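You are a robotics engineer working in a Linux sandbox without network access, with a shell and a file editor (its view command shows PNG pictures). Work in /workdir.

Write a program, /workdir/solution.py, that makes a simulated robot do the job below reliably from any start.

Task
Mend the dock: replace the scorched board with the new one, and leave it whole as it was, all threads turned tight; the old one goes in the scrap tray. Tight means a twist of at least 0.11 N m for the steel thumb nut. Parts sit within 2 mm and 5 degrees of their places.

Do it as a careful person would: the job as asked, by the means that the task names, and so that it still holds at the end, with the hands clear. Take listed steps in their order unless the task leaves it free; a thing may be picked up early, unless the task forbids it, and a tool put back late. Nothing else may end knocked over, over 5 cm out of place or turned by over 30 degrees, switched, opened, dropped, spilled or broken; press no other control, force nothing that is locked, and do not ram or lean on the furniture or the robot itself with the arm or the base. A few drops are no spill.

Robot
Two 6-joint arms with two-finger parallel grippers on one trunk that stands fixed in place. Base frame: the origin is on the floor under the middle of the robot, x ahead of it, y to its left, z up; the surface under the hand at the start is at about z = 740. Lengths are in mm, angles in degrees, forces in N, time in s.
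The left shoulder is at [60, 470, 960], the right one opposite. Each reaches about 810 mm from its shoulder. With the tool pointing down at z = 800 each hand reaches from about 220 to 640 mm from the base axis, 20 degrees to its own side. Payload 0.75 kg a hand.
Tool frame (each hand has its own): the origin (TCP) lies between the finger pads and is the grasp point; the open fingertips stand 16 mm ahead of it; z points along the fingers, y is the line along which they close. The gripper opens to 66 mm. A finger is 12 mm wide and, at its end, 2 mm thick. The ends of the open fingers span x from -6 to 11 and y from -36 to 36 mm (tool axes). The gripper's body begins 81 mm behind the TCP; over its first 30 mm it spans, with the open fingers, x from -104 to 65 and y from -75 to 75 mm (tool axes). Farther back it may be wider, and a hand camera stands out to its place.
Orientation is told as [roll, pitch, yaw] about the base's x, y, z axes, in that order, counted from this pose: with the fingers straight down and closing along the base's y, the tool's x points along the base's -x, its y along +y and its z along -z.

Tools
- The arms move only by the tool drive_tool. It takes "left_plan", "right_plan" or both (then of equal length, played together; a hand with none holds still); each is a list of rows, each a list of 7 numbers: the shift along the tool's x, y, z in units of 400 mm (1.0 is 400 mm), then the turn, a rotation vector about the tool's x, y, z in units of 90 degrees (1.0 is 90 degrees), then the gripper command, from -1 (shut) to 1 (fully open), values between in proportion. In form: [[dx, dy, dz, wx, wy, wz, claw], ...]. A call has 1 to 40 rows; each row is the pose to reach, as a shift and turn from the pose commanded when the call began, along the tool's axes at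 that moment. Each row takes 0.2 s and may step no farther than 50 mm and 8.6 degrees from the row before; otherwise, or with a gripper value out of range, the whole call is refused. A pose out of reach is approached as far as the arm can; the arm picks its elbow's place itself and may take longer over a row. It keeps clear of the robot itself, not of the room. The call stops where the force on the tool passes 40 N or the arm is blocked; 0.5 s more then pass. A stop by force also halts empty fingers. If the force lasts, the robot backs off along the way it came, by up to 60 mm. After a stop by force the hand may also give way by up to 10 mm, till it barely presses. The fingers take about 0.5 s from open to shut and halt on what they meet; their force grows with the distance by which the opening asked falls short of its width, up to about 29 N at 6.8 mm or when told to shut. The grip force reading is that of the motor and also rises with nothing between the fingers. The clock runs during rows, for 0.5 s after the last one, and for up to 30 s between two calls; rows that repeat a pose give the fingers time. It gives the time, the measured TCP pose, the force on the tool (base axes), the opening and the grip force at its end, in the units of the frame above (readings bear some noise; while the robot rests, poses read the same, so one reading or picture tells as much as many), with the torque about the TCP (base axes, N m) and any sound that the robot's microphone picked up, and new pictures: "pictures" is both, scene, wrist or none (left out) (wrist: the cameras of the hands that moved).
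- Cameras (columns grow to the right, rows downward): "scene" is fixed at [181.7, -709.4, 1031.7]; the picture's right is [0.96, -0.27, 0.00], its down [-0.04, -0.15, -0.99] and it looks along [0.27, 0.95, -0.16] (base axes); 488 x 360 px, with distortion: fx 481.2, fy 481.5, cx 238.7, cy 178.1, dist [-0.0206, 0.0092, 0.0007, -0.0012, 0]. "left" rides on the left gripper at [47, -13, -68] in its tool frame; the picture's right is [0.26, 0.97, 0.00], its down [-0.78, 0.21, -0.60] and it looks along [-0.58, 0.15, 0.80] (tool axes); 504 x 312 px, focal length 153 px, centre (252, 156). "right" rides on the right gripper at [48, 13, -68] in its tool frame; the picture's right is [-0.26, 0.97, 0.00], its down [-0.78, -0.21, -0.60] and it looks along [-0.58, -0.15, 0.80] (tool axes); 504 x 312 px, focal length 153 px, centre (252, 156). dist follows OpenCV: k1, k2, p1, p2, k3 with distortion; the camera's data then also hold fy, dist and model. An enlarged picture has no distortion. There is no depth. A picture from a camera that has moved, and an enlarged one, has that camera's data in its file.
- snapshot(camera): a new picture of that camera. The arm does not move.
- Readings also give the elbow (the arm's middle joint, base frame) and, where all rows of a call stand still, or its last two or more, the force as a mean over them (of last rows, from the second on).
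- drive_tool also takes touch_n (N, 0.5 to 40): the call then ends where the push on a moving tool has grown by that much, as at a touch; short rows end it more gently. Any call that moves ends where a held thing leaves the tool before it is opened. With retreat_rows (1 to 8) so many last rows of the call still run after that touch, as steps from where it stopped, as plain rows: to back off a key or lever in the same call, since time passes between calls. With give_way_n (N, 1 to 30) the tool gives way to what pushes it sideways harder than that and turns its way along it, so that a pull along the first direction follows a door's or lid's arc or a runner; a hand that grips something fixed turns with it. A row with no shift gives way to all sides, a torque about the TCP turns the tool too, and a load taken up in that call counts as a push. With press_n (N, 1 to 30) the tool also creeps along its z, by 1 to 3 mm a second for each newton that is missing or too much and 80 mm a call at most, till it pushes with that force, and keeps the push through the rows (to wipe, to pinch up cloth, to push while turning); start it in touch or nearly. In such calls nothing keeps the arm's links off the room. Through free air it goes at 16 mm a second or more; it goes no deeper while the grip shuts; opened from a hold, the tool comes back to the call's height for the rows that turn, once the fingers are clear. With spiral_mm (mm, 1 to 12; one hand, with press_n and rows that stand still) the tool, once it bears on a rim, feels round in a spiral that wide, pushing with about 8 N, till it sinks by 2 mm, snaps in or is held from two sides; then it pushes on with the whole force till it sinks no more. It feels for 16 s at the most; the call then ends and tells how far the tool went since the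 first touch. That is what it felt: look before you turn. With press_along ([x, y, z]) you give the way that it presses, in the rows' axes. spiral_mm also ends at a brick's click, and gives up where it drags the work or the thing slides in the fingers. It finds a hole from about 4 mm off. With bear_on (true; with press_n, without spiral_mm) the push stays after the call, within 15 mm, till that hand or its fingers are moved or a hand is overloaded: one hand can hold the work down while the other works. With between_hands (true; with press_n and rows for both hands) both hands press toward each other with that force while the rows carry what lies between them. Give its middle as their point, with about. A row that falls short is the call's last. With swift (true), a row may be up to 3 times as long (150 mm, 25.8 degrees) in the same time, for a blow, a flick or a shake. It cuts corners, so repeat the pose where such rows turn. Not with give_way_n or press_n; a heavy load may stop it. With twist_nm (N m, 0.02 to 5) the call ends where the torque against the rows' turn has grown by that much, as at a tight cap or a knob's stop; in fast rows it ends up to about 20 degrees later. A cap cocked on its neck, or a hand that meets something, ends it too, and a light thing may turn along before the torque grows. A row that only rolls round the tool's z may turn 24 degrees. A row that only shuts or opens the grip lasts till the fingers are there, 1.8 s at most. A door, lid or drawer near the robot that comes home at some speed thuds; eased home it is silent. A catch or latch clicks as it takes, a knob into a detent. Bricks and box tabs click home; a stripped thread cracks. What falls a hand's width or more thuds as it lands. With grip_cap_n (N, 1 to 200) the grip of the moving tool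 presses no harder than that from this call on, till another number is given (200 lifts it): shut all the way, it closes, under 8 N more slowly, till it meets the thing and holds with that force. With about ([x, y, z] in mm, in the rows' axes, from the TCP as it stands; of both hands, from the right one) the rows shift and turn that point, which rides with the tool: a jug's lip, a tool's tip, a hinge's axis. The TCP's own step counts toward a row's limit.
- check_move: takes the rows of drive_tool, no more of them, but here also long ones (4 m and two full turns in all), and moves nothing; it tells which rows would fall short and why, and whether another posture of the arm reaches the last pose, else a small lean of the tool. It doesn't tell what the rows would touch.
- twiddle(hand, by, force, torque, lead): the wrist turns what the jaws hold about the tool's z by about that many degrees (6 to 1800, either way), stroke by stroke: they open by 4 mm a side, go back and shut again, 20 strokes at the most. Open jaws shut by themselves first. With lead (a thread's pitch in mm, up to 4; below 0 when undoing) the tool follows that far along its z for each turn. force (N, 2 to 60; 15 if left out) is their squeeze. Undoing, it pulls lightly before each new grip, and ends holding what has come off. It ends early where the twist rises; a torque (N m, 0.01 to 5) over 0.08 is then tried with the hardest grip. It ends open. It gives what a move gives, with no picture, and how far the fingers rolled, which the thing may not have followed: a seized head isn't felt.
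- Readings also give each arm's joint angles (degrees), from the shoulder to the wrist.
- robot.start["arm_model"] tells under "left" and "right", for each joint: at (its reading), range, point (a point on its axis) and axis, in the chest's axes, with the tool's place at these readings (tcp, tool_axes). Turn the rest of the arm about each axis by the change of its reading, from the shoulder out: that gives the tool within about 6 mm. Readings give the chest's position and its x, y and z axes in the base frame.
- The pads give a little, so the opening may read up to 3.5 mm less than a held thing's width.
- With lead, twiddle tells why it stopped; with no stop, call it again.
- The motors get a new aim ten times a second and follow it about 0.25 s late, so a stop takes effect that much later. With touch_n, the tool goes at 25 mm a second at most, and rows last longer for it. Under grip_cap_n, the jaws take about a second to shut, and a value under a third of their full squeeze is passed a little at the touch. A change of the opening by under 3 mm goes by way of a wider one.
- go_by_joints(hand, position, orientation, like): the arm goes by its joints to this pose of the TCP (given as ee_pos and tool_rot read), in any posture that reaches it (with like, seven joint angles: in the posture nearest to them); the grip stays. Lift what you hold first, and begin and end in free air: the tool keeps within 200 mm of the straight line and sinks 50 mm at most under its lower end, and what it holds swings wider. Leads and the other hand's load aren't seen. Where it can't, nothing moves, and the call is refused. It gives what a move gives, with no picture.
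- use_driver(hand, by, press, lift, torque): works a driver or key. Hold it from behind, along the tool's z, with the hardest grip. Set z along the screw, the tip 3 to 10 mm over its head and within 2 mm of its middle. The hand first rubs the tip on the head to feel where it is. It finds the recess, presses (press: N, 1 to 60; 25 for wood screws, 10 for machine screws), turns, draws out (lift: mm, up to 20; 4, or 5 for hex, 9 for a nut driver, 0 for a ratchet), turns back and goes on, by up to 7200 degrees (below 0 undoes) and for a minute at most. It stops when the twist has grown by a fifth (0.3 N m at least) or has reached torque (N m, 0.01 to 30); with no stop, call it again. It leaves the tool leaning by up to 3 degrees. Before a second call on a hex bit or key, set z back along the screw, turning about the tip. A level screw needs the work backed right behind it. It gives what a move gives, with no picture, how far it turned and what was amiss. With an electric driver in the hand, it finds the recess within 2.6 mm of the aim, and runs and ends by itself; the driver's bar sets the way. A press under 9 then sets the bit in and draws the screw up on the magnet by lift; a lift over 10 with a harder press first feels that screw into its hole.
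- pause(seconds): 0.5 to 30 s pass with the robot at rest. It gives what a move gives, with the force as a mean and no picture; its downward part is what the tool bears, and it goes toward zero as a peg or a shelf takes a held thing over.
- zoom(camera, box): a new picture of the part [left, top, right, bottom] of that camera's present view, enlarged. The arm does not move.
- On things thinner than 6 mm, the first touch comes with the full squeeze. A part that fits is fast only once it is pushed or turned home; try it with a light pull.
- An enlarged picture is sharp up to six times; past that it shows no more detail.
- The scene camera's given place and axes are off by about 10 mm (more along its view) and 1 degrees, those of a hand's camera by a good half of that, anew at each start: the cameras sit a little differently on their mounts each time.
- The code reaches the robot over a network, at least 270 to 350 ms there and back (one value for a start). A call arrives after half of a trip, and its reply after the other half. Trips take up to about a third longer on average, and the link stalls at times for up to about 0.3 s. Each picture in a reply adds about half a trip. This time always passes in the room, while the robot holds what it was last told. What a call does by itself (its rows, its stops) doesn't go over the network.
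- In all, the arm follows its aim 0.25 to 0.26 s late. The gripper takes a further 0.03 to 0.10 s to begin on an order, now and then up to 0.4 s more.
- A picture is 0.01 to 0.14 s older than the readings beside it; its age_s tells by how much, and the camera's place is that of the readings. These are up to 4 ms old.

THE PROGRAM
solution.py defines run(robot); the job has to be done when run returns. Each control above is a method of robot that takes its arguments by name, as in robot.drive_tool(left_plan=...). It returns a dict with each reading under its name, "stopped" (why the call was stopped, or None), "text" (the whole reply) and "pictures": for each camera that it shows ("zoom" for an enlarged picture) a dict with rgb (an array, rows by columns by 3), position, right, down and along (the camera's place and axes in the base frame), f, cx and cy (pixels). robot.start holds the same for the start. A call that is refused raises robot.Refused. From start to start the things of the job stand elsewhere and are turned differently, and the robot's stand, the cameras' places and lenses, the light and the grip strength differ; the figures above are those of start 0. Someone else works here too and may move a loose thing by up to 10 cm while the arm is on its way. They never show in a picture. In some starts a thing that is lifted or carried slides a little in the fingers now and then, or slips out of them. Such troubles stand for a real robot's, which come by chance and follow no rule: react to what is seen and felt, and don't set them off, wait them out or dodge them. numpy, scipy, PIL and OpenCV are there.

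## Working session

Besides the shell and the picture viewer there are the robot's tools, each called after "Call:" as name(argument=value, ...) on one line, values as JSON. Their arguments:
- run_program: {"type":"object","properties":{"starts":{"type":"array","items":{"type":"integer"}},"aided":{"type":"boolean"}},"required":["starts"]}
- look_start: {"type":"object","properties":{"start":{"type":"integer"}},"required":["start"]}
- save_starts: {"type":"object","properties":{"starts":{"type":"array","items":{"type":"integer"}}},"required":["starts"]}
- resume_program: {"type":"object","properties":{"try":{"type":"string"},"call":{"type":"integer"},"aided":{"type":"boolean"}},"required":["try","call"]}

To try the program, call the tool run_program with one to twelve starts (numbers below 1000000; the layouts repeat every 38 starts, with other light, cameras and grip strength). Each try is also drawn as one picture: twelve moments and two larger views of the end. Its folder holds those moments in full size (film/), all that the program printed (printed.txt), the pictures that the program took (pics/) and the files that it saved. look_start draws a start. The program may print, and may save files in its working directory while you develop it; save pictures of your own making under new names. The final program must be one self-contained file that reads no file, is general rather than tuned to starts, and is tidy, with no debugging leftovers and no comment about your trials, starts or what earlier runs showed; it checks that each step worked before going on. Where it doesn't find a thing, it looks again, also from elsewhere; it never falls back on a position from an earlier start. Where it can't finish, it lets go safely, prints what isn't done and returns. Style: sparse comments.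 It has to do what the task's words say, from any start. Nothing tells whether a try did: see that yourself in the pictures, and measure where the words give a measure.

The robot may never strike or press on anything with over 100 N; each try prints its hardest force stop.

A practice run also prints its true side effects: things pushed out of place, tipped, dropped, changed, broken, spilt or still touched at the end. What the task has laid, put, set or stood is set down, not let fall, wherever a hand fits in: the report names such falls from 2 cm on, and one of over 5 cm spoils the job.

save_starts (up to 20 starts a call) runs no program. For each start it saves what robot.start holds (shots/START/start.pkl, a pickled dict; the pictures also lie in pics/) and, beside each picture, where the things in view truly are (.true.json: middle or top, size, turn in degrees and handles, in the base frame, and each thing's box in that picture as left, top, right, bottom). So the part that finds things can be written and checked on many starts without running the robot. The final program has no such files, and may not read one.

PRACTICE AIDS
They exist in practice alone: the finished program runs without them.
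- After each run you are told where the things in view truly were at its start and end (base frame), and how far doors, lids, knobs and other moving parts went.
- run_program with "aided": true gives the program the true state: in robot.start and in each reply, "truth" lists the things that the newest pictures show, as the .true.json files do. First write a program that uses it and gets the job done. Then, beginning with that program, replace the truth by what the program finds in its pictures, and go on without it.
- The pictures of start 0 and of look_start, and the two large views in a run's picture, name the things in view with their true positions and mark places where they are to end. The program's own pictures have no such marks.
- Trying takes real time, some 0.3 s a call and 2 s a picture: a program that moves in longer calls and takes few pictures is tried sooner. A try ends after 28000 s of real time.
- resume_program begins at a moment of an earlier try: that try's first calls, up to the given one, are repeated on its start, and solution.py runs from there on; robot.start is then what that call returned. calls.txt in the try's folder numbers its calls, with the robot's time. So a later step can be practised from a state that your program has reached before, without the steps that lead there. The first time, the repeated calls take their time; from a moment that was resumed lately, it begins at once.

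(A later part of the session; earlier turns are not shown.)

```bash
cd /workdir; cat runs/019_start3/printed.txt | cut -c1-135 | sed -e 's/  */ /g' | awk '/offset/{p=1} p'
```

```text
--- offset (0, 2.6)
 [340] 520.0 l [380.8 142.8 797.7] err [-1.7 1.4 -0.4] [-0.3 -0.1 -0.4] F [-0.3 0.2 1.1] Tz 0.06 q7 -44.8 gap 54.9 33.0
 [341] 521.6 l [381.3 141.8 787.3] err [-1.2 0.4 0.2] [-0.3 -0.1 -0.4] F [-0.2 0.3 1.2] Tz 0.0 q7 -44.8 gap 54.9 33.3
 <342> COVER 0.98 0.97 at [381.4 144.7 773.6] -90.3 tilt 0.3 moved [-0. 0. 0.1] [ 0. -0. -0.]
 [343] 523.9 l [382.2 142.5 779.6] err [-0.3 1. -0.9] [-0.2 -0.1 -0.1] F [-0.8 0.7 1.5] Tz 0.04 q7 -44.6 gap 54.9 32.9
 [344] 524.9 l [382. 142.7 779.5] err [-0.4 1.2 -1. ] [-0.2 0. -0.1] F [-1.7 0.3 -1.1] Tz 0.05 q7 -44.6 gap 54.9 32.5
 [345] 526.1 l [383.8 141. 779.4] err [ 1.3 -0.4 -1.1] [-0.5 -0.5 0.3] F [-0.1 -0.8 -0.6] Tz 0.01 q7 -44.0 gap 54.9 33.2
 [346] 527.1 l [383.4 141.5 779.5] err [ 0.9 0.1 -1. ] [-0.3 -0.3 0.3] F [-0.1 -0.8 -1.6] Tz 0.02 q7 -44.0 gap 54.9 33.2
 [347] 528.1 l [382.6 140.9 779.6] err [ 0.1 -0.5 -0.9] [-0.3 -0.3 0.3] F [ 1.1 -1. -2.1] Tz 0.06 q7 -44.0 gap 54.9 33.4
 [348] 529.2 l [382.5 141. 779.6] err [-0. -0.4 -0.9] [-0.3 -0.3 0.1] F [ 1.7 -0.7 -1. ] Tz 0.05 q7 -44.1 gap 54.9 33.1
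 [349] 530.8 l [381.6 142.2 777.4] err [-0.9 0.8 0.4] [ 0. -0. -0.1] F [-2.2 1.8 5.8] Tz 0.08 q7 -44.2 gap 54.9 32.9
 <350> COVER 0.98 0.96 at [381.5 145.2 763.8] -89.9 tilt 0.1 moved [-0.1 0. 0.1] [0. 0.1 0. ]
 TRUE [('doc', 382.0, 146.0, 781.0, -90.0, 0), ('doc', 380.0, 145.0, 766.0, -90.0, 0)]
height [-0.85 1.61 11.81]
--- offset (1.8, 0)
 [351] 533.1 l [378.3 140.8 794.7] err [-1.6 1.2 -3.2] [-0. -0. -0.1] F [ 1.2 -1.4 -4.2] Tz -0.07 q7 -44.0 gap 54.9 33.0
 [352] 534.7 l [377.8 140.7 785.4] err [-2.1 1.1 -1.5] [ 0.3 0.3 -0. ] F [-1.3 2.3 1.4] Tz 0.05 q7 -43.8 gap 54.9 33.1
 <353> COVER 0.99 0.97 at [377.8 143.7 771.7] -89.9 tilt 0.3 moved [ 0.1 -0. -0.1] [-0. -0.1 -0. ]
 [354] 537.0 l [379.8 138.5 780.6] err [-0.1 -1.1 0.1] [-0.2 -0.3 -0. ] F [-0.9 1. 2.5] Tz 0.06 q7 -43.7 gap 54.9 33.1
 [355] 538.1 l [379.7 138.8 780.5] err [-0.2 -0.8 -0. ] [-0.1 -0.3 -0. ] F [ 1.9 -1.3 -0.8] Tz 0.02 q7 -43.7 gap 54.9 33.2
 [356] 539.1 l [379.7 138.8 780.5] err [-0.2 -0.8 -0. ] [-0.1 -0.3 -0. ] F [ 1.4 -1.1 -1.9] Tz 0.04 q7 -43.7 gap 54.9 33.0
 [357] 540.1 l [379.7 138.8 780.6] err [-0.2 -0.8 0.1] [-0.1 -0.3 -0. ] F [ 2.5 -2. -1. ] Tz 0.02 q7 -43.7 gap 54.9 32.7
 [358] 541.2 l [379.7 138.9 780.5] err [-0.2 -0.7 -0. ] [-0.1 -0.3 -0. ] F [ 2.3 -2.4 -1.3] Tz -0.01 q7 -43.7 gap 54.9 32.9
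 [359] 542.2 l [379.6 139. 780.5] err [-0.3 -0.6 -0. ] [-0.1 -0.3 -0. ] F [ 0.6 -1.7 -1.4] Tz -0.01 q7 -43.7 gap 54.9 32.7
 [360] 543.2 l [379.9 139.5 780.4] err [-0. -0.1 -0.1] [-0.1 -0.3 0.1] F [ 0.6 -0.3 -0.9] Tz 0.03 q7 -43.7 gap 54.9 33.1
 [361] 545.0 l [380.5 140.7 776.9] err [ 0.7 1.1 -0.1] [-0.1 -0.2 -0.1] F [-2.5 1.3 2.4] Tz 0.08 q7 -44.0 gap 54.9 32.7
 [362] 546.2 l [380.6 140.5 776.5] err [0.7 0.9 1.5] [-0.1 -0.3 -0. ] F [ 0.7 -0.3 2.4] Tz 0.0 q7 -43.9 gap 54.9 33.1
 [363] 547.4 l [379.9 141. 772.9] err [ 0.1 1.4 -0.1] [-0. -0.2 -0.1] F [-1.2 0.6 1.3] Tz 0.05 q7 -43.9 gap 54.9 32.7
 [364] 548.7 l [380.4 140.5 771.5] err [0.5 0.9 0.5] [-0.2 -0.3 -0.1] F [0. 0.3 2. ] Tz -0.01 q7 -43.9 gap 54.9 32.9
 [365] 549.9 l [380.3 140.7 770.1] err [0.4 1.1 1.1] [-0.2 -0.3 -0.1] F [-0.4 0.2 0.8] Tz 0.06 q7 -43.9 gap 54.9 32.9
 [366] 551.1 l [380. 141. 767.8] err [0.1 1.4 0.8] [-0.2 -0.3 -0.1] F [ 0.7 -1. 1.2] Tz 0.06 q7 -43.9 gap 54.9 33.5
 [367] 552.4 l [379.4 141.6 765.5] err [-0.5 2. 0.5] [-0. -0.2 -0. ] F [0.3 0.8 4. ] Tz 0.03 q7 -43.8 gap 54.9 32.2
 <368> COVER 0.99 0.99 at [379.5 144.6 751.8] -89.9 tilt 0.2 moved [0. 0. 0.] [ 0. -0. 0.]
 TRUE [('doc', 380.0, 146.0, 769.0, -90.0, 0), ('doc', 380.0, 145.0, 766.0, -90.0, 0)]
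height [-0.18 -0.37 -0.19]
--- offset (0, -1.5)
 [369] 555.1 l [377.4 143.3 795.2] err [-1. 1.9 -2.8] [ 0.1 -0. -0.2] F [ 1.9 -2.3 -3.4] Tz -0.02 q7 -44.3 gap 54.9 32.8
 [370] 556.7 l [377.8 142.6 785.4] err [-0.5 1.2 -1.6] [ 0.1 0. -0.4] F [-1. 0.7 1. ] Tz 0.06 q7 -44.4 gap 54.9 32.8
 <371> COVER 0.99 0.99 at [377.9 145.6 771.7] -90.3 tilt 0.1 moved [ 0. -0. -0.] [ 0. 0. -0.]
 [372] 559.2 l [378.8 141.7 779.9] err [ 0.5 0.3 -0.6] [-0.2 -0.2 -0. ] F [-0.4 0.2 0.8] Tz -0.01 q7 -44.0 gap 54.9 33.7
 [373] 560.3 l [378.6 142.1 779.9] err [ 0.2 0.6 -0.6] [-0.1 -0.1 -0.1] F [-0.1 0.2 -2.3] Tz -0.03 q7 -44.1 gap 54.9 33.4
 [374] 561.3 l [378.6 142.2 779.9] err [ 0.2 0.7 -0.6] [-0.1 -0.1 -0.1] F [ 0.2 -1.3 -0.4] Tz 0.01 q7 -44.0 gap 54.9 33.1
 [375] 562.3 l [378.6 141.7 779.6] err [ 0.3 0.3 -0.9] [-0.2 -0.2 -0.1] F [ 3.7 -3.5 -2.2] Tz -0.02 q7 -44.1 gap 54.9 33.3
 [376] 564.0 l [378.8 141.7 776.5] err [ 0.4 0.3 -0.5] [-0.3 -0.3 0. ] F [-1. -0.1 0.6] Tz 0.01 q7 -44.0 gap 54.9 32.7
 [377] 565.2 l [378.8 141.2 774.7] err [ 0.4 -0.2 -0.3] [-0.4 -0.3 -0.1] F [ 0. -1.1 1.4] Tz 0.05 q7 -44.0 gap 54.9 33.5
 [378] 566.4 l [378.4 141.6 772.5] err [ 0.1 0.2 -0.5] [-0.3 -0.2 0. ] F [-0.5 0.8 0.6] Tz 0.04 q7 -43.9 gap 54.9 32.7
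 [379] 567.7 l [378.5 141.6 771.6] err [0.1 0.2 0.6] [-0.3 -0.3 -0.1] F [ 0.1 -0.7 1.9] Tz 0.02 q7 -43.9 gap 54.9 32.9
 [380] 568.9 l [378.7 141.5 769.6] err [0.3 0.1 0.6] [-0.3 -0.3 -0.1] F [0.5 0.9 1.5] Tz 0.02 q7 -43.9 gap 54.9 33.2
 [381] 570.1 l [378.6 141.4 767.6] err [ 0.2 -0. 0.6] [-0.3 -0.3 -0.1] F [ 1.1 -0.2 1.6] Tz 0.01 q7 -43.9 gap 54.9 33.3
 [382] 571.4 l [378.5 141.4 766.2] err [ 0.1 -0. 1.2] [-0.4 -0.4 -0.1] F [ 1.1 -1. 3.2] Tz 0.05 q7 -43.9 gap 54.9 32.9
 [383] 572.6 l [378.6 141.4 766. ] err [ 0.2 -0. 3. ] [-0.4 -0.4 -0.1] F [0.6 0.9 5.2] Tz 0.05 q7 -43.9 gap 54.9 33.4
 <384> COVER 0.98 0.97 at [378.7 144.3 752.3] -90.0 tilt 0.5 moved [-0. 0.1 0. ] [0.2 0. 0. ]
 TRUE [('doc', 379.0, 146.0, 769.0, -90.0, 1), ('doc', 379.0, 145.0, 766.0, -90.0, 0)]
height [ 0.03 -1.21 0.3 ]
--- offset (0, 0)
 [385] 575.3 l [378.5 145.5 794.7] err [-1.4 4.1 -3.3] [ 0.2 0.2 -0.1] F [ 1. -1. -4.5] Tz -0.02 q7 -44.6 gap 54.9 33.0
 [386] 576.9 l [380.4 142.8 788. ] err [0.5 1.5 1. ] [-0.3 -0.3 0. ] F [-0.4 -1.5 1.1] Tz 0.0 q7 -44.4 gap 54.9 33.0
 <387> COVER 0.98 0.91 at [380.5 145.8 774.3] -89.9 tilt 0.4 moved [0. 0.1 0. ] [ 0.2 -0. -0. ]
 [388] 579.2 l [379.8 142.1 780.4] err [-0.1 0.8 -0.1] [-0.1 -0.1 -0.1] F [-1. 0.6 1.1] Tz -0.03 q7 -44.4 gap 54.9 32.6
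 [389] 580.3 l [380.5 141.1 780.4] err [ 0.6 -0.3 -0.1] [-0.4 -0.3 -0.1] F [ 0.8 -0.5 -1.3] Tz -0.05 q7 -44.5 gap 54.9 33.0
 [390] 581.3 l [380.5 141. 780.5] err [ 0.6 -0.4 0. ] [-0.4 -0.3 -0.1] F [-0.1 -1.2 -1.2] Tz -0.05 q7 -44.5 gap 54.9 33.1
 [391] 582.3 l [380.5 141. 780.5] err [ 0.6 -0.4 0. ] [-0.4 -0.3 -0.1] F [ 1.7 -2.2 -1.1] Tz -0.05 q7 -44.5 gap 54.9 33.2
 [392] 583.4 l [379.7 141.7 780.1] err [-0.1 0.3 -0.4] [-0.3 -0.2 -0.1] F [ 2.4 -3.7 -1.9] Tz -0.02 q7 -44.5 gap 54.9 32.8
 [393] 585.0 l [379.7 142.1 777.8] err [-0.2 0.7 0.8] [-0.3 -0.3 -0.1] F [-1. 0.1 1.1] Tz 0.05 q7 -44.5 gap 54.9 33.1
 [394] 586.3 l [379.3 141.9 775. ] err [-0.6 0.5 0. ] [-0.3 -0.4 -0.1] F [ 1.5 -1. 1.8] Tz 0.04 q7 -44.5 gap 54.9 32.8
 [395] 587.5 l [378.7 142.2 771.6] err [-1.1 0.9 -1.4] [-0.2 -0.2 -0.2] F [-1.1 0.4 2.3] Tz 0.02 q7 -44.5 gap 54.9 32.9
 [396] 588.7 l [378.8 141.9 769.5] err [-1. 0.6 -1.5] [-0.2 -0.2 -0.2] F [-0.7 0.5 1.1] Tz 0.03 q7 -44.5 gap 54.9 33.6
 [397] 590.0 l [378.6 141.7 768.1] err [-1.2 0.4 -0.9] [-0.2 -0.2 -0.2] F [0.4 1.2 0.9] Tz -0.01 q7 -44.5 gap 54.9 33.7
 [398] 591.2 l [379.2 141.5 767.8] err [-0.7 0.1 0.8] [-0.4 -0.4 -0.2] F [ 0.1 -1.3 1.2] Tz -0.01 q7 -44.4 gap 54.9 32.9
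 [399] 592.4 l [379. 141.6 766. ] err [-0.9 0.2 1. ] [-0.4 -0.4 -0.2] F [ 1.5 -1.7 4.8] Tz 0.07 q7 -44.4 gap 54.9 33.3
 <400> COVER 0.98 0.97 at [379.1 144.5 752.3] -90.0 tilt 0.6 moved [-0.1 -0. 0. ] [0. 0.1 0. ]
 TRUE [('doc', 380.0, 146.0, 769.0, -90.0, 1), ('doc', 379.0, 145.0, 766.0, -90.0, 0)]
height [-0.11 -0.82 0.28]
 [401] 594.5 l [377.8 142.8 763.8] err [-2.1 1.5 -1.2] [-0.1 -0.1 0.1] F [ 0.5 -1.2 0.4] Tz 0.05 q7 -44.1 gap 66.0 0.0
 [402] 598.2 l [377.5 144.4 833. ] err [-2.4 3. -2. ] [ 0.3 -0.1 0.2] F [ 0.2 -1.3 -4.1] Tz -0.03 q7 -44.2 gap 66.0 0.0
 <403> FITTED_COVER 1.00 0.99 at [379.5 145.7 751.7] -89.9 tilt 0.2 moved [-0.4 1.3 -0.3] [ 0.2 -0. -0. ]
STATE 403 cover on
 [404] 601.0 l [313.5 266.8 828.3] err [ 0.3 -0.2 0.8] [-0. 0. -0.] F [ 3.3 -3.7 -2.2] Tz 0.05 q7 -0.5 gap 26.1 0.0
 [405] 602.9 l [312.8 267.5 787.3] err [-0.4 0.5 -0.2] [-0.4 -0.2 -0. ] F [ 0.9 -0.6 1.3] Tz 0.04 q7 -0.1 gap 26.1 0.1
 <406> NUT 0.98 0.97 at [311.8 267.8 739.2] -40.0 tilt 0.0 moved [-0.2 -0.2 -0.8] [ 0. 0. -0.]
 [407] 605.5 l [313.6 266.9 767. ] err [ 0.6 0.1 -0.5] [-0.3 -0.1 0.2] F [ 0.4 -0.8 1.9] Tz 0.07 q7 0.5 gap 26.1 0.1
 [408] 606.9 l [313. 266.5 758.3] err [ 0. -0.3 -0.2] [-0.3 -0.1 0.1] F [0.6 0.2 2. ] Tz 0.06 q7 0.7 gap 26.1 0.1
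 [409] 609.0 l [312.7 266.9 742.5] err [-0.3 0.1 -0. ] [-0.4 -0.2 -0.1] F [ 0.6 -1. 1.3] Tz 0.03 q7 0.9 gap 26.1 0.1
 [410] 610.4 l [312.2 267.9 742. ] err [-0.8 1. -0.5] [-0.2 0. -0.1] F [-0.7 1.2 1. ] Tz -0.02 q7 0.8 gap 13.5 32.8
 [411] 613.7 l [309.7 269.7 810.1] err [-3.3 2.9 -2.4] [ 0.1 0.2 -0.2] F [ 0.8 0.2 -3.3] Tz -0.04 q7 -0.4 gap 13.5 32.6
 <412> NUT 0.72 0.69 at [309.3 270.3 808.1] -40.2 tilt 1.2 moved [ 0.5 -0.3 0.5] [ 0.3 0.6 -0. ]
 [413] 616.5 l [375.7 202.9 827.7] err [-4.1 2.8 -3.3] [ 0.3 0. -0.4] F [-3.3 3.1 -0.9] Tz -0.03 q7 0.3 gap 13.5 33.1
 [414] 618.3 l [378.1 200. 814.3] err [-1.6 -0.1 0.3] [ 0. -0.1 -0.3] F [-0.4 0.4 1.9] Tz 0.0 q7 0.4 gap 13.5 33.2
 <415> FITTED_COVER 0.82 0.75 at [379.5 148.4 752.4] -90.1 tilt 0.0 moved [-0. 2.7 0.4] [-0. 0. -0.2]
 <416> STUD 0.11 0.07 at [380. 203.5 752. ] -90.1 tilt 0.0 moved [0.4 0.1 0. ] [-0. 0. 0.]
--- offset (0, 2)
 [417] 620.5 l [379.9 203.9 809.5] err [-1.8 -0.5 -0.7] [ 0. -0.2 -0.1] F [-0.5 -0.8 1.7] Tz 0.01 q7 -0.1 gap 13.5 32.8
 [418] 622.1 l [381.3 204. 798.6] err [-0.4 -0.4 -0.6] [-0. -0.1 -0.1] F [-0.2 0.3 1. ] Tz 0.02 q7 -0.2 gap 13.5 33.2
 <419> NUT 0.71 0.69 at [380.9 204.6 796.8] -40.2 tilt 0.4 moved [-0. -0. 0.2] [-0.1 -0.2 -0. ]
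 [420] 624.4 l [381.4 203.7 793.4] err [-0.3 -0.7 0.8] [-0.2 -0.4 -0.2] F [ 0.5 -0.1 1.6] Tz 0.01 q7 -0.2 gap 13.5 33.0
 [421] 625.4 l [381.1 205.7 793.1] err [-0.6 1.2 0.5] [ 0.1 -0.1 -0.3] F [-0.2 0.7 0.4] Tz -0.01 q7 -0.4 gap 13.5 33.3
 [422] 626.5 l [381.4 205.3 793.2] err [-0.3 0.9 0.6] [-0. -0.2 0. ] F [ 1.2 -1.9 -0.4] Tz -0.03 q7 -0.1 gap 13.5 33.2
 [423] 627.5 l [381.7 205.2 793.2] err [-0. 0.8 0.6] [-0.1 -0.3 0. ] F [-0.4 1. -1.5] Tz -0.03 q7 -0.1 gap 13.5 33.0
 [424] 628.7 l [382. 204.7 793.2] err [0.3 0.3 0.6] [-0.2 -0.4 0. ] F [ 1.8 -0.8 0.3] Tz 0.04 q7 -0.1 gap 13.5 32.7
 [425] 630.3 l [381.3 205.4 789.8] err [-0.4 1. 0.7] [-0.3 -0.5 -0. ] F [-2.8 1.4 2.6] Tz -0.02 q7 -0.1 gap 13.5 33.2
 [426] 631.7 l [381.2 205.5 789.7] err [-0.5 1.1 2.6] [-0.2 -0.4 0. ] F [-2.1 1.6 4.7] Tz 0.01 q7 -0.1 gap 13.5 32.7
 [427] 633.2 l [381.5 205.3 789.5] err [-0.2 0.9 4.4] [-0.2 -0.4 0. ] F [-3.6 4.1 12.5] Tz 0.0 q7 -0.1 gap 13.5 32.7
 <428> NUT 0.86 0.82 at [381.1 205.8 787.7] -40.1 tilt 0.4 moved [-0. -0. -0.1] [-0. 0.1 -0. ]
 TRUE [('thu', 381.0, 206.0, 793.0, -82.0, 1), ('thu', 352.0, 279.0, 745.0, -80.0, 0), ('doc', 379.0, 145.0, 766.0, -90.0, 0)]
height [-0.68 2.51 3.67]
--- offset (1.5, 0)
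 [429] 635.6 l [378.8 204.2 807.3] err [-2.8 2.3 -2.8] [-0.1 -0.3 -0.1] F [ 0.7 -0.2 -3.3] Tz -0.02 q7 0.1 gap 13.5 33.5
 [430] 637.2 l [380.6 202.5 798.8] err [-1. 0.5 -0.3] [-0.4 -0.4 -0.1] F [ 1.3 -0.9 1.8] Tz 0.0 q7 0.2 gap 13.5 33.1
 <431> NUT 0.76 0.74 at [380.2 203. 797. ] -40.1 tilt 0.7 moved [ 0. -0. 0.] [-0.1 -0.1 0. ]
 [432] 639.4 l [380.3 202.5 792.1] err [-1.2 0.5 -0.5] [-0.3 -0.4 0. ] F [-0.3 1.9 1.6] Tz 0.01 q7 0.3 gap 13.5 32.6
 [433] 640.4 l [380.4 202.4 792.1] err [-1.1 0.4 -0.5] [-0.4 -0.5 0. ] F [-1.1 0.7 -1.5] Tz -0.03 q7 0.3 gap 13.5 33.5
 [434] 641.5 l [380.8 202.1 792.5] err [-0.7 0.1 -0.1] [-0.4 -0.5 0. ] F [-1.8 2. -0.3] Tz 0.0 q7 0.3 gap 13.5 32.9
 [435] 642.5 l [380.9 201.7 792.5] err [-0.6 -0.3 -0.1] [-0.4 -0.5 0. ] F [-1.2 2. -0.4] Tz -0.04 q7 0.3 gap 13.5 32.8
 [436] 643.5 l [381. 201.6 792.6] err [-0.5 -0.4 0. ] [-0.4 -0.5 0. ] F [-3.3 1.9 -1.5] Tz -0.01 q7 0.3 gap 13.5 33.1
 [437] 644.5 l [381.3 201.5 792.7] err [-0.3 -0.5 0.1] [-0.4 -0.6 0. ] F [-1.3 0.6 -0.2] Tz 0.02 q7 0.3 gap 13.5 33.0
 [438] 645.6 l [381.4 201.4 792.8] err [-0.2 -0.6 0.2] [-0.4 -0.6 0. ] F [-0.4 0.6 0. ] Tz -0.04 q7 0.3 gap 13.5 33.3
 [439] 646.6 l [381.5 201.3 792.9] err [-0.1 -0.7 0.3] [-0.4 -0.6 0. ] F [ 2. -1. 0.8] Tz -0.01 q7 0.3 gap 13.5 33.1
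 [440] 647.6 l [382. 202.1 793.2] err [0.4 0.1 0.6] [-0.4 -0.6 0. ] F [ 1.3 -1.7 -0.1] Tz 0.02 q7 0.1 gap 13.5 32.8
 [441] 649.3 l [383.2 201.1 789.7] err [ 1.6 -0.9 0.6] [-0.8 -0.9 -0. ] F [-1.7 -0.7 4.1] Tz 0.03 q7 0.1 gap 13.5 32.7
 [442] 650.7 l [383.5 200.9 789.6] err [ 1.9 -1.1 2.4] [-0.8 -1. -0. ] F [-2.6 2.2 9.3] Tz 0.01 q7 0.1 gap 13.5 32.9
 <443> NUT 0.84 0.79 at [383.1 201.3 787.7] -40.1 tilt 1.3 moved [-0. -0. -0.] [ 0.1 -0. 0. ]
 TRUE [('thu', 383.0, 202.0, 793.0, -82.0, 2), ('thu', 352.0, 279.0, 745.0, -80.0, 0), ('doc', 380.0, 145.0, 766.0, -90.0, 0)]
height [3.74 0.37 3.66]
--- offset (0, -1.2)
 [444] 652.9 l [380.1 204.5 807.3] err [ 0.4 2.5 -2.8] [-0.2 -0.5 0.2] F [ 0.6 -0.3 -3.3] Tz -0.05 q7 0.1 gap 13.5 32.8
 [445] 654.5 l [381.3 202.2 798.4] err [ 1.6 0.2 -0.7] [-0.6 -0.6 0.2] F [0.2 0.1 2. ] Tz 0.05 q7 0.1 gap 13.5 32.8
 <446> NUT 0.71 0.66 at [380.9 202.7 796.7] -39.9 tilt 0.8 moved [-0. 0. 0.1] [ 0.1 -0. -0. ]
 [447] 656.7 l [380.6 202.5 792.5] err [ 0.9 0.5 -0. ] [-0.5 -0.7 0.1] F [-0.6 -0.3 1. ] Tz 0.02 q7 0.1 gap 13.5 33.9
 [448] 657.8 l [381.1 201.9 791.9] err [ 1.5 -0.1 -0.6] [-0.6 -0.8 -0.1] F [ 2.2 -2.1 0.2] Tz -0.03 q7 0.0 gap 13.5 32.8
 [449] 658.8 l [379.5 203.2 791.8] err [-0.1 1.2 -0.7] [-0.3 -0.4 -0.1] F [-0.8 -0.3 0.2] Tz -0.03 q7 -0.1 gap 13.5 32.6
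 [450] 659.8 l [379.2 202.8 791.9] err [-0.4 0.8 -0.6] [-0.3 -0.4 -0.1] F [ 0.8 -0.3 -0.6] Tz 0.02 q7 -0.1 gap 13.5 33.0
 [451] 660.9 l [379.3 202.7 791.9] err [-0.3 0.7 -0.6] [-0.4 -0.5 -0.1] F [-0.6 1.2 -0.8] Tz 0.0 q7 -0.1 gap 13.5 33.3
 [452] 661.9 l [379.2 202.3 792. ] err [-0.4 0.3 -0.5] [-0.4 -0.5 -0.1] F [-1. 1. -2.] Tz -0.04 q7 -0.1 gap 13.5 32.7
 [453] 662.9 l [379.2 201.8 792.3] err [-0.4 -0.2 -0.2] [-0.4 -0.5 -0.1] F [-1.9 1.4 -0.4] Tz -0.02 q7 0.0 gap 13.5 32.9
 [454] 664.6 l [380.8 200.1 790. ] err [ 1.2 -1.8 1. ] [-0.7 -0.9 -0.1] F [0.9 0.1 2.5] Tz 0.02 q7 0.1 gap 13.5 33.2
 [455] 666.1 l [380.5 199.7 789. ] err [ 0.9 -2.3 1.9] [-0.8 -0.9 -0.1] F [ 0.9 -1.1 2.1] Tz 0.02 q7 0.3 gap 13.5 33.1
 [456] 667.5 l [379.9 198.9 785.7] err [ 0.3 -3.1 0.6] [-0.8 -0.9 -0.1] F [ 1. -0.9 2.8] Tz 0.03 q7 0.3 gap 13.5 32.8
 <457> NUT 0.90 0.85 at [379.4 199.5 783.8] -40.2 tilt 0.1 moved [-0.1 0.1 -0. ] [ 0.8 1. -0. ]
 TRUE [('thu', 380.0, 201.0, 789.0, -82.0, 0), ('thu', 352.0, 279.0, 745.0, -80.0, 0), ('doc', 380.0, 146.0, 767.0, -90.0, 0)]
height [ 2.09 -3.41 -0.17]
--- offset (0, 0)
 [458] 669.9 l [381.5 200.4 811.1] err [ 0.9 -2.5 0.9] [-0.8 -1.1 0.1] F [ 4.3 -2.5 -3.5] Tz -0.02 q7 0.4 gap 13.5 33.3
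 [459] 671.6 l [380.4 202.1 800.7] err [-0.2 -0.8 1.5] [-0.5 -0.7 -0. ] F [-0.3 -0.2 1.5] Tz -0.01 q7 0.2 gap 13.5 33.1
 <460> NUT 0.76 0.72 at [379.9 202.8 798.7] -40.0 tilt 0.8 moved [-0. 0.1 -0.1] [1.2 0.7 0.1]
 [461] 673.8 l [381.9 199.8 793.3] err [ 1.4 -3. 0.5] [-0.6 -0.6 -0.2] F [0. 0.1 9.4] Tz -0.03 q7 -0.8 gap 13.5 33.4
 [462] 674.8 l [382.1 199.6 793.5] err [ 1.6 -3.2 0.7] [-0.5 -0.8 -0.3] F [ 2. -3.1 3. ] Tz 0.0 q7 -0.6 gap 13.5 32.8
 [463] 675.8 l [381.9 199.9 793.5] err [ 1.3 -2.9 0.7] [-0.4 -0.7 -0.2] F [ 1.1 -1.7 1.9] Tz 0.0 q7 -0.5 gap 13.5 33.3
 [464] 676.9 l [381.6 200.3 793.5] err [ 1. -2.5 0.7] [-0.3 -0.6 -0.2] F [ 1.6 -1.6 0. ] Tz 0.03 q7 -0.5 gap 13.5 32.8
 [465] 677.9 l [379.8 201.8 792.3] err [-0.8 -1. -0.5] [-0.1 -0.4 -0.1] F [ 3.6 -4.1 -1.2] Tz 0.01 q7 -0.5 gap 13.5 33.2
 [466] 678.9 l [379.7 201.9 792.2] err [-0.8 -0.9 -0.6] [-0.2 -0.5 -0.1] F [ 4.2 -4.6 -1.2] Tz -0.05 q7 -0.5 gap 13.5 33.0
 [467] 680.0 l [379.7 202.1 792.2] err [-0.8 -0.7 -0.6] [-0.2 -0.5 -0.1] F [ 3.1 -4.7 -1.3] Tz -0.02 q7 -0.5 gap 13.5 32.8
 [468] 681.0 l [379.7 202.3 792.2] err [-0.8 -0.5 -0.6] [-0.2 -0.5 -0.1] F [ 1.8 -2.7 -1.2] Tz -0.06 q7 -0.5 gap 13.5 33.5
 [469] 682.0 l [379.7 202.5 792.2] err [-0.8 -0.3 -0.6] [-0.2 -0.5 -0.2] F [ 1.1 -2.7 -2.5] Tz -0.04 q7 -0.6 gap 13.5 33.1
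 [470] 683.1 l [379.7 202.7 792.2] err [-0.8 -0.1 -0.6] [-0.2 -0.5 -0.2] F [ 1.6 -3.9 -1.4] Tz -0.01 q7 -0.6 gap 13.5 32.9
 [471] 684.1 l [379.9 203. 792.1] err [-0.7 0.2 -0.7] [-0.1 -0.4 -0.1] F [ 2.2 -2.9 -0.9] Tz -0.02 q7 -0.6 gap 13.5 32.6
 [472] 685.2 l [380. 203.1 792.1] err [-0.6 0.3 -0.7] [-0.1 -0.4 -0.1] F [ 0.3 -3.6 -1.6] Tz -0.04 q7 -0.6 gap 13.5 33.2
 [473] 686.2 l [380. 203.2 792.2] err [-0.6 0.4 -0.6] [-0.1 -0.4 -0.1] F [ 1.2 -1.7 -1.4] Tz -0.02 q7 -0.6 gap 13.5 33.0
 [474] 687.8 l [381.1 204.7 789.8] err [0.6 1.9 0.5] [-0.2 -0.5 0.1] F [-2.2 0.5 3.3] Tz 0.05 q7 -0.7 gap 13.5 33.1
 [475] 689.2 l [381.5 204.3 789.6] err [0.9 1.5 2.3] [-0.3 -0.6 0. ] F [-2.5 1. 10.7] Tz -0.02 q7 -0.7 gap 13.5 33.2
 <476> NUT 0.95 0.93 at [380.6 205.2 787.8] -40.0 tilt 1.9 moved [-0.4 0.3 0.2] [1.9 1.7 0. ]
 TRUE [('thu', 381.0, 206.0, 793.0, -82.0, 2), ('thu', 352.0, 279.0, 745.0, -80.0, 0), ('doc', 381.0, 152.0, 769.0, -90.0, 2)]
height [-0.7 1.72 3.83]
 [477] 691.2 l [382.2 207. 785.8] err [ 1.7 4.2 -1.5] [-0.4 -0.2 0.4] F [-0.4 -0.3 2.9] Tz -0.03 q7 -1.1 gap 20.7 0.1
 <478> NUT 0.90 0.86 at [380.2 205.3 787.7] -40.1 tilt 1.7 moved [0.1 1.8 3.7] [ 1.6 0.5 -0. ]
 TRUE [('thu', 381.0, 206.0, 793.0, -82.0, 2), ('thu', 352.0, 279.0, 745.0, -80.0, 0)]
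STATE 478 nut placed
 [479] 692.8 l [381.2 208.5 783.6] err [ 1.2 5. -2.1] [-0.5 -0.7 1.1] F [-3.1 1.8 2.3] Tz 0.02 q7 0.8 gap 20.7 0.0
 [480] 693.9 l [380.6 207.8 785.2] err [ 0.5 4.3 -0.5] [-0.2 -0.5 0.8] F [-0.4 0.3 0.1] Tz 0.02 q7 0.6 gap 20.7 0.0
 [481] 694.9 l [380.2 206.6 785.3] err [ 0.2 3.2 -0.4] [-0.2 -0.6 0.5] F [ 0.1 0.3 -0.9] Tz -0.01 q7 0.6 gap 20.7 0.0
 [482] 696.0 l [380.1 206.3 785.4] err [ 0.1 2.9 -0.3] [-0.2 -0.6 0.5] F [-1.1 2. -0.5] Tz 0.0 q7 0.6 gap 20.7 0.1
 [483] 697.0 l [380.4 205.7 785.5] err [ 0.4 2.3 -0.2] [-0.2 -0.6 0.5] F [-2.9 1. -0.4] Tz -0.02 q7 0.6 gap 20.7 0.0
 [484] 698.0 l [381. 204.7 786. ] err [1. 1.2 0.3] [-0.4 -0.7 0.3] F [-1.7 1.1 0.2] Tz 0.01 q7 0.4 gap 20.7 0.1
 [485] 699.1 l [380.5 203.6 786.2] err [0.4 0.1 0.5] [-0.5 -0.8 0.1] F [-0.6 0.9 0.7] Tz -0.02 q7 0.4 gap 20.7 0.0
 [486] 701.7 l [380.7 201.9 786.2] err [ 0.7 -1.6 0.5] [-0.7 -0.9 0.2] F [ 1.6 -0.2 -0.4] Tz 0.04 q7 168.3 gap 20.7 0.0
 [487] 702.7 l [380.8 201.7 786.1] err [ 0.8 -1.8 0.4] [-0.8 -1. 0.3] F [ 2.9 -1.7 0.3] Tz 0.02 q7 168.4 gap 20.7 0.1
 [488] 703.8 l [380.1 202.5 786.1] err [ 0.1 -0.9 0.4] [-0.6 -0.7 0.3] F [-2. 0.2 -0.8] Tz -0.01 q7 168.4 gap 20.7 0.0
 [489] 708.0 l [379.6 203.8 786.4] err [-0.4 0.3 0.7] [-0.3 -0.5 0. ] F [-0.1 1. 0. ] Tz 0.03 q7 -167.8 gap 13.5 5.6
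 <490> NUT 0.91 0.90 at [379.1 203.8 787.3] -40.1 tilt 0.6 moved [-0.9 0.4 3.3] [0.6 0.1 0. ]
 TRUE [('thu', 380.0, 205.0, 793.0, -51.0, 2), ('thu', 352.0, 279.0, 745.0, -80.0, 0), ('doc', 380.0, 151.0, 769.0, -90.0, 2)]
 [491] 712.7 l [380. 203.2 786. ] err [-0. -0.3 0.3] [-0.5 -0.6 -0.8] F [-0.3 0.5 -0.4] Tz -0.06 q7 167.3 gap 21.3 0.0
 [492] 717.6 l [380. 204. 786.5] err [-0.1 0.5 0.8] [-0.4 -0.5 -0.1] F [-0.8 0.4 -0.6] Tz 0.05 q7 -168.2 gap 13.5 3.8
 <493> NUT 0.90 0.88 at [379.9 203.8 786.3] -40.1 tilt 0.6 moved [-0.2 0.4 2.9] [0.5 0.2 0. ]
 TRUE [('thu', 380.0, 205.0, 792.0, -5.0, 2), ('thu', 352.0, 279.0, 745.0, -80.0, 0), ('doc', 380.0, 150.0, 769.0, -91.0, 2)]
 [494] 722.4 l [380.1 203.8 786. ] err [0.1 0.3 0.3] [-0.4 -0.7 -0.5] F [0.1 0.2 0.5] Tz -0.01 q7 167.7 gap 20.4 0.0
 [495] 727.2 l [380.5 203. 786.6] err [ 0.5 -0.4 0.9] [-0.6 -0.6 0. ] F [-1. -0.1 0.4] Tz 0.03 q7 -168.0 gap 13.5 4.4
 <496> NUT 0.89 0.86 at [379.4 203.4 785.9] -40.1 tilt 0.6 moved [-0.6 -0.1 3.1] [0.6 0.1 0. ]
 TRUE [('thu', 380.0, 204.0, 791.0, 41.0, 2), ('thu', 352.0, 279.0, 745.0, -80.0, 0), ('doc', 380.0, 150.0, 769.0, -90.0, 2)]
 [497] 732.0 l [380.5 203.7 786.1] err [0.5 0.2 0.4] [-0.4 -0.8 0. ] F [ 0.2 0.5 -0.2] Tz 0.02 q7 168.2 gap 20.1 0.1
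 [498] 736.9 l [379.4 204.5 785.4] err [-0.6 1. -0.3] [-0.4 -0.4 -0.3] F [0.8 0.1 1.1] Tz -0.01 q7 -168.3 gap 13.5 5.7
 <499> NUT 0.86 0.80 at [380.2 203.9 784.4] -40.1 tilt 0.5 moved [0.2 0.4 2.2] [0.4 0.2 0. ]
 TRUE [('thu', 381.0, 205.0, 790.0, 85.0, 2), ('thu', 352.0, 279.0, 745.0, -80.0, 0), ('doc', 380.0, 150.0, 769.0, -91.0, 2)]
 [500] 741.9 l [379.2 203.6 785.7] err [-0.8 0.1 0. ] [-0.5 -0.3 -0.2] F [-1.2 1. 0.6] Tz -0.03 q7 167.7 gap 20.4 0.1
 [501] 746.5 l [379.8 203.5 786. ] err [-0.2 0. 0.3] [-0.4 -0.6 -0.2] F [-0.2 -0.6 0.2] Tz 0.02 q7 -168.0 gap 13.5 5.7
 <502> NUT 0.86 0.82 at [380.2 203.1 784. ] -40.1 tilt 0.4 moved [ 0.2 -0.4 2.4] [0.3 0.3 0. ]
 TRUE [('thu', 381.0, 204.0, 790.0, 130.0, 2), ('thu', 352.0, 279.0, 745.0, -80.0, 0), ('doc', 380.0, 150.0, 769.0, -91.0, 2)]
 [503] 751.3 l [379.8 203.9 785.8] err [-0.2 0.5 0.1] [-0.3 -0.6 -0.3] F [-0.6 0.4 0.1] Tz 0.02 q7 167.9 gap 20.7 0.1
 [504] 756.1 l [380.3 203.4 786. ] err [ 0.3 -0.1 0.3] [-0.4 -0.6 -0.1] F [ 1.7 -0.4 0.5] Tz 0.07 q7 -168.1 gap 13.5 3.1
 <505> NUT 0.89 0.85 at [379.7 203.5 783. ] -40.1 tilt 0.5 moved [-0.3 -0. 2. ] [0.4 0.3 0. ]
 TRUE [('thu', 380.0, 204.0, 789.0, 175.0, 2), ('thu', 352.0, 279.0, 745.0, -80.0, 0), ('doc', 380.0, 150.0, 769.0, -90.0, 2)]
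 [506] 760.9 l [379.2 203.1 786.1] err [-0.8 -0.4 0.4] [-0.4 -0.4 -0.2] F [-2.3 2.3 -0.1] Tz 0.02 q7 167.8 gap 20.7 0.0
 [507] 766.4 l [382.9 202.7 787.3] err [ 2.9 -0.7 1.6] [-0.6 -0.9 0.4] F [-0.3 1.3 -0.1] Tz 0.01 q7 -167.5 gap 10.8 6.4 stopped in 
Traceback (most recent call last):
 File "solution.py", line 689, in run
 try: job(robot)
 ~~~^^^^^^^
 File "solution.py", line 758, in job
 stroke(-168,0,2,grip_cap_n=5); a.see(NUT,S@pose(-.6*k*Z),(2,2,3,1,1,.01),[(COVER,W['D'])]); tr('nut','base')
 ~~~~~~^^^^^^^^^^^^^^^^^^^^^^^
 File "solution.py", line 755, in stroke
 a.play([(a.wanted,op,wait),(q,op,1)],**kw)
 ~~~~~~^^^^^^^^^^^^^^^^^^^^^^^^^^^^^^^^^^^^
 File "solution.py", line 585, in play
 raise Failure(f"the {self.name} arm was stopped")
<run_path>.Failure: the left arm was stopped
```

```bash
cd /workdir; ls; ls dev tmp runs; wc -l dev/*.py; cat dev/geo.py dev/shape.py
```

```text
dev
pics
runs
shots
solution.py
start0
tmp
dev:
arm.py
arm_old.py
build.py
dbg.py
devlib.py
e1.py
e10.py
e11.py
e2.py
e3.py
e4.py
e5.py
e6.py
e7.py
e8.py
e9.py
geo.py
kin0.py
lib0.py
models.py
models0.py
shape.py
t1.py
t2.py
t3.py
t4.py
t5.py
vis.py

runs:
002_start1
004_start2
005_start24
006_start0
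006_start38
007_start0
007_start16
007_start26
007_start3
007_start32
007_start36
008_start0
008_start38
009_start3
010_start0
010_start3
011_start0
011_start3
012_start0
012_start3
013_start3
014_start3
015_start0
015_start3
016_start3
017_start0
017_start3
018_start3
019_start3

tmp:
a.png
b.png
b1.py
click.py
edit1.py
fits1.pkl
fits2.pkl
k1.py
k2.py
k3.py
k4.py
m1.py
m2.py
m3.py
mont.py
mounts.pkl
plot.py
s.py
set7.pkl
tab.py
v1.py
v2.py
vis_old.py
  216 dev/arm.py
  139 dev/arm_old.py
   15 dev/build.py
   77 dev/dbg.py
   34 dev/devlib.py
   41 dev/e1.py
   41 dev/e10.py
   58 dev/e11.py
   60 dev/e2.py
   24 dev/e3.py
   22 dev/e4.py
   81 dev/e5.py
   83 dev/e6.py
   24 dev/e7.py
   31 dev/e8.py
   21 dev/e9.py
   72 dev/geo.py
   24 dev/kin0.py
   53 dev/lib0.py
   70 dev/models.py
   34 dev/models0.py
   81 dev/shape.py
   18 dev/t1.py
    8 dev/t2.py
   12 dev/t3.py
   21 dev/t4.py
    7 dev/t5.py
  224 dev/vis.py
 1591 total
import cv2
import numpy as np
from scipy.ndimage import gaussian_filter1d
from scipy.optimize import least_squares
from scipy.spatial.transform import Rotation

# ---------------------------------------------------------------- poses (4 x 4, mm and degrees)

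X, Y, Z = np.eye(3)
DOWN = np.diag([-1.0, 1.0, -1.0])


def rot(vector):
    return Rotation.from_rotvec(np.asarray(vector, float), degrees=True).as_matrix()


def rotvec(R):
    return Rotation.from_matrix(R[:3, :3]).as_rotvec(degrees=True)


def pose(p=(0, 0, 0), R=None):
    T = np.eye(4)
    T[:3, 3] = p
    if R is not None:
        T[:3, :3] = R[:3, :3]
    return T


def inv(T):
    return pose(-T[:3, :3].T @ T[:3, 3], T[:3, :3].T)


def apply(T, points):
    return np.asarray(points, float) @ T[:3, :3].T + T[:3, 3]


def shifted(T, d):
    return pose(T[:3, 3] + d, T)


def turned(T, vector, about):
    R = rot(vector)
    return pose(about - R @ about, R) @ T


def yaw_of(T):
    return np.degrees(np.arctan2(T[1, 0] - T[0, 1], T[0, 0] + T[1, 1]))


def tilt_of(T):
    return np.degrees(np.arccos(np.clip(T[2, 2], -1, 1)))


def flat(x, y, z, yaw=0.0):
    return pose((x, y, z), rot(Z * yaw))


def norm(v):
    return np.linalg.norm(v, axis=-1)


def unit(v):
    return v / np.maximum(norm(v), 1e-9)[..., None]


def wrap(angle, period=360.0):
    return (angle + period / 2) % period - period / 2


def ramp(v, low, high):
    return np.clip((v - low) / (high - low), 0, 1)

from geo import *  #DEV
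# ---------------------------------------------------------------- shapes made of convex solids

TEAL, GREEN, YELLOW, RED, BLUE, BLACK, STEEL, GREY, TABLE, HIDDEN = range(10)
HUES = {TEAL: (184, 22), GREEN: (135, 26), YELLOW: (45, 18), RED: (0, 16), BLUE: (225, 24)}


def ring(x0, x1, y0, y1, z, cut=0.0):
    if not cut:
        return np.array([(x0, y0, z), (x1, y0, z), (x1, y1, z), (x0, y1, z)], float)
    return np.array([(x0 + cut, y0, z), (x1 - cut, y0, z), (x1, y0 + cut, z), (x1, y1 - cut, z),
                     (x1 - cut, y1, z), (x0 + cut, y1, z), (x0, y1 - cut, z), (x0, y0 + cut, z)], float)


def circle(x, y, r, z, n=20):
    a = np.arange(n) * 2 * np.pi / n
    r = r * (1 + (np.pi / n) ** 2 / 3)
    return np.c_[x + r * np.cos(a), y + r * np.sin(a), np.full(n, float(z))]


def box(colour, x, y, length, width, z0, z1, cut=0.0, edges="outline"):
    span = (x - length / 2, x + length / 2, y - width / 2, y + width / 2)
    return colour, ring(*span, z0, cut), ring(*span, z1, cut), edges


def cylinder(colour, x, y, r, z0, z1, r_top=None, edges="outline", n=20):
    return colour, circle(x, y, r, z0, n), circle(x, y, r_top or r, z1, n), edges


class Shape:
    """Solids (colour, lower ring, upper ring, edges); edges is outline, rim, both, all or none."""

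    def __init__(self, solids):
        planes, self.first, ends, faces, owner, kind = [], [], [], [], [], []
        for k, (_, low, high, edges) in enumerate(solids):
            n, f = len(low), len(planes)
            middle = (low.mean(0) + high.mean(0)) / 2
            after = np.roll(np.arange(n), -1)
            normals = np.vstack([np.cross(low, low[after]).sum(0), np.cross(high, high[after]).sum(0),
                                 np.cross(high[after] - low, high - low[after])])
            points = np.vstack([low.mean(0), high.mean(0), (low + high + low[after] + high[after]) / 4])
            normals = unit(normals) * np.sign(((points - middle) * normals).sum(1))[:, None]
            planes += list(np.c_[normals, (normals * points).sum(1)])
            self.first.append(f)
            outline = edges in ("outline", "both", "all")
            for i, j in enumerate(after):
                ends += [(low[i], low[j]), (high[i], high[j]), (low[j], high[j])]
                faces += [(f, f + 2 + i), (f + 1, f + 2 + i), (f + 2 + i, f + 2 + j)]
                kind += [(outline, edges == "all"), (outline, edges in ("rim", "both", "all")), (outline, edges == "all")]
                owner += [k] * 3
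        self.planes, self.ends, self.faces = np.array(planes), np.array(ends), np.array(faces)
        self.owner, self.kind = np.array(owner), np.array(kind)
        self.colours = np.array([s[0] for s in solids])
        self.tops = np.array([s[2].mean(0) for s in solids])
        self.hulls = [np.vstack(s[1:3]) for s in solids]
        self.points = self.ends[self.kind.any(1)].reshape(-1, 3) if self.kind.any() else self.hulls[0]
        self.middle = (self.points.min(0) + self.points.max(0)) / 2

    def cast(self, eye, rays):
        """Distance and number of the first solid that each ray meets."""
        slope = (rays @ self.planes[:, :3].T).astype(np.float32)
        slope[slope == 0] = 1e-9
        t = (self.planes[:, 3] - self.planes[:, :3] @ eye).astype(np.float32) / slope
        enter = np.maximum.reduceat(np.where(slope < 0, t, 0), self.first, axis=1)
        leave = np.minimum.reduceat(np.where(slope > 0, t, np.inf), self.first, axis=1)
        enter[enter >= leave] = np.inf
        return enter.min(1), enter.argmin(1)

    def contour(self, eye, spacing):
        """Edge number and place along it for points on the edges that show from eye."""
        front = (self.planes[:, :3] @ eye > self.planes[:, 3])[self.faces]
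        shown = np.flatnonzero(self.kind[:, 0] & (front[:, 0] != front[:, 1]) | self.kind[:, 1] & front[:, 0])
        size = norm(unit(self.ends[shown, 0] - eye) - unit(self.ends[shown, 1] - eye)) + 1e-9
        total = np.cumsum(size)
        at = np.arange(spacing / 2, total[-1] if len(total) else 0, spacing)
        k = np.searchsorted(total, at)
        return shown[k], 1 - (total[k] - at) / size[k]

    def at(self, edge, t):
        return self.ends[edge, 0] + (self.ends[edge, 1] - self.ends[edge, 0]) * t[:, None]
```

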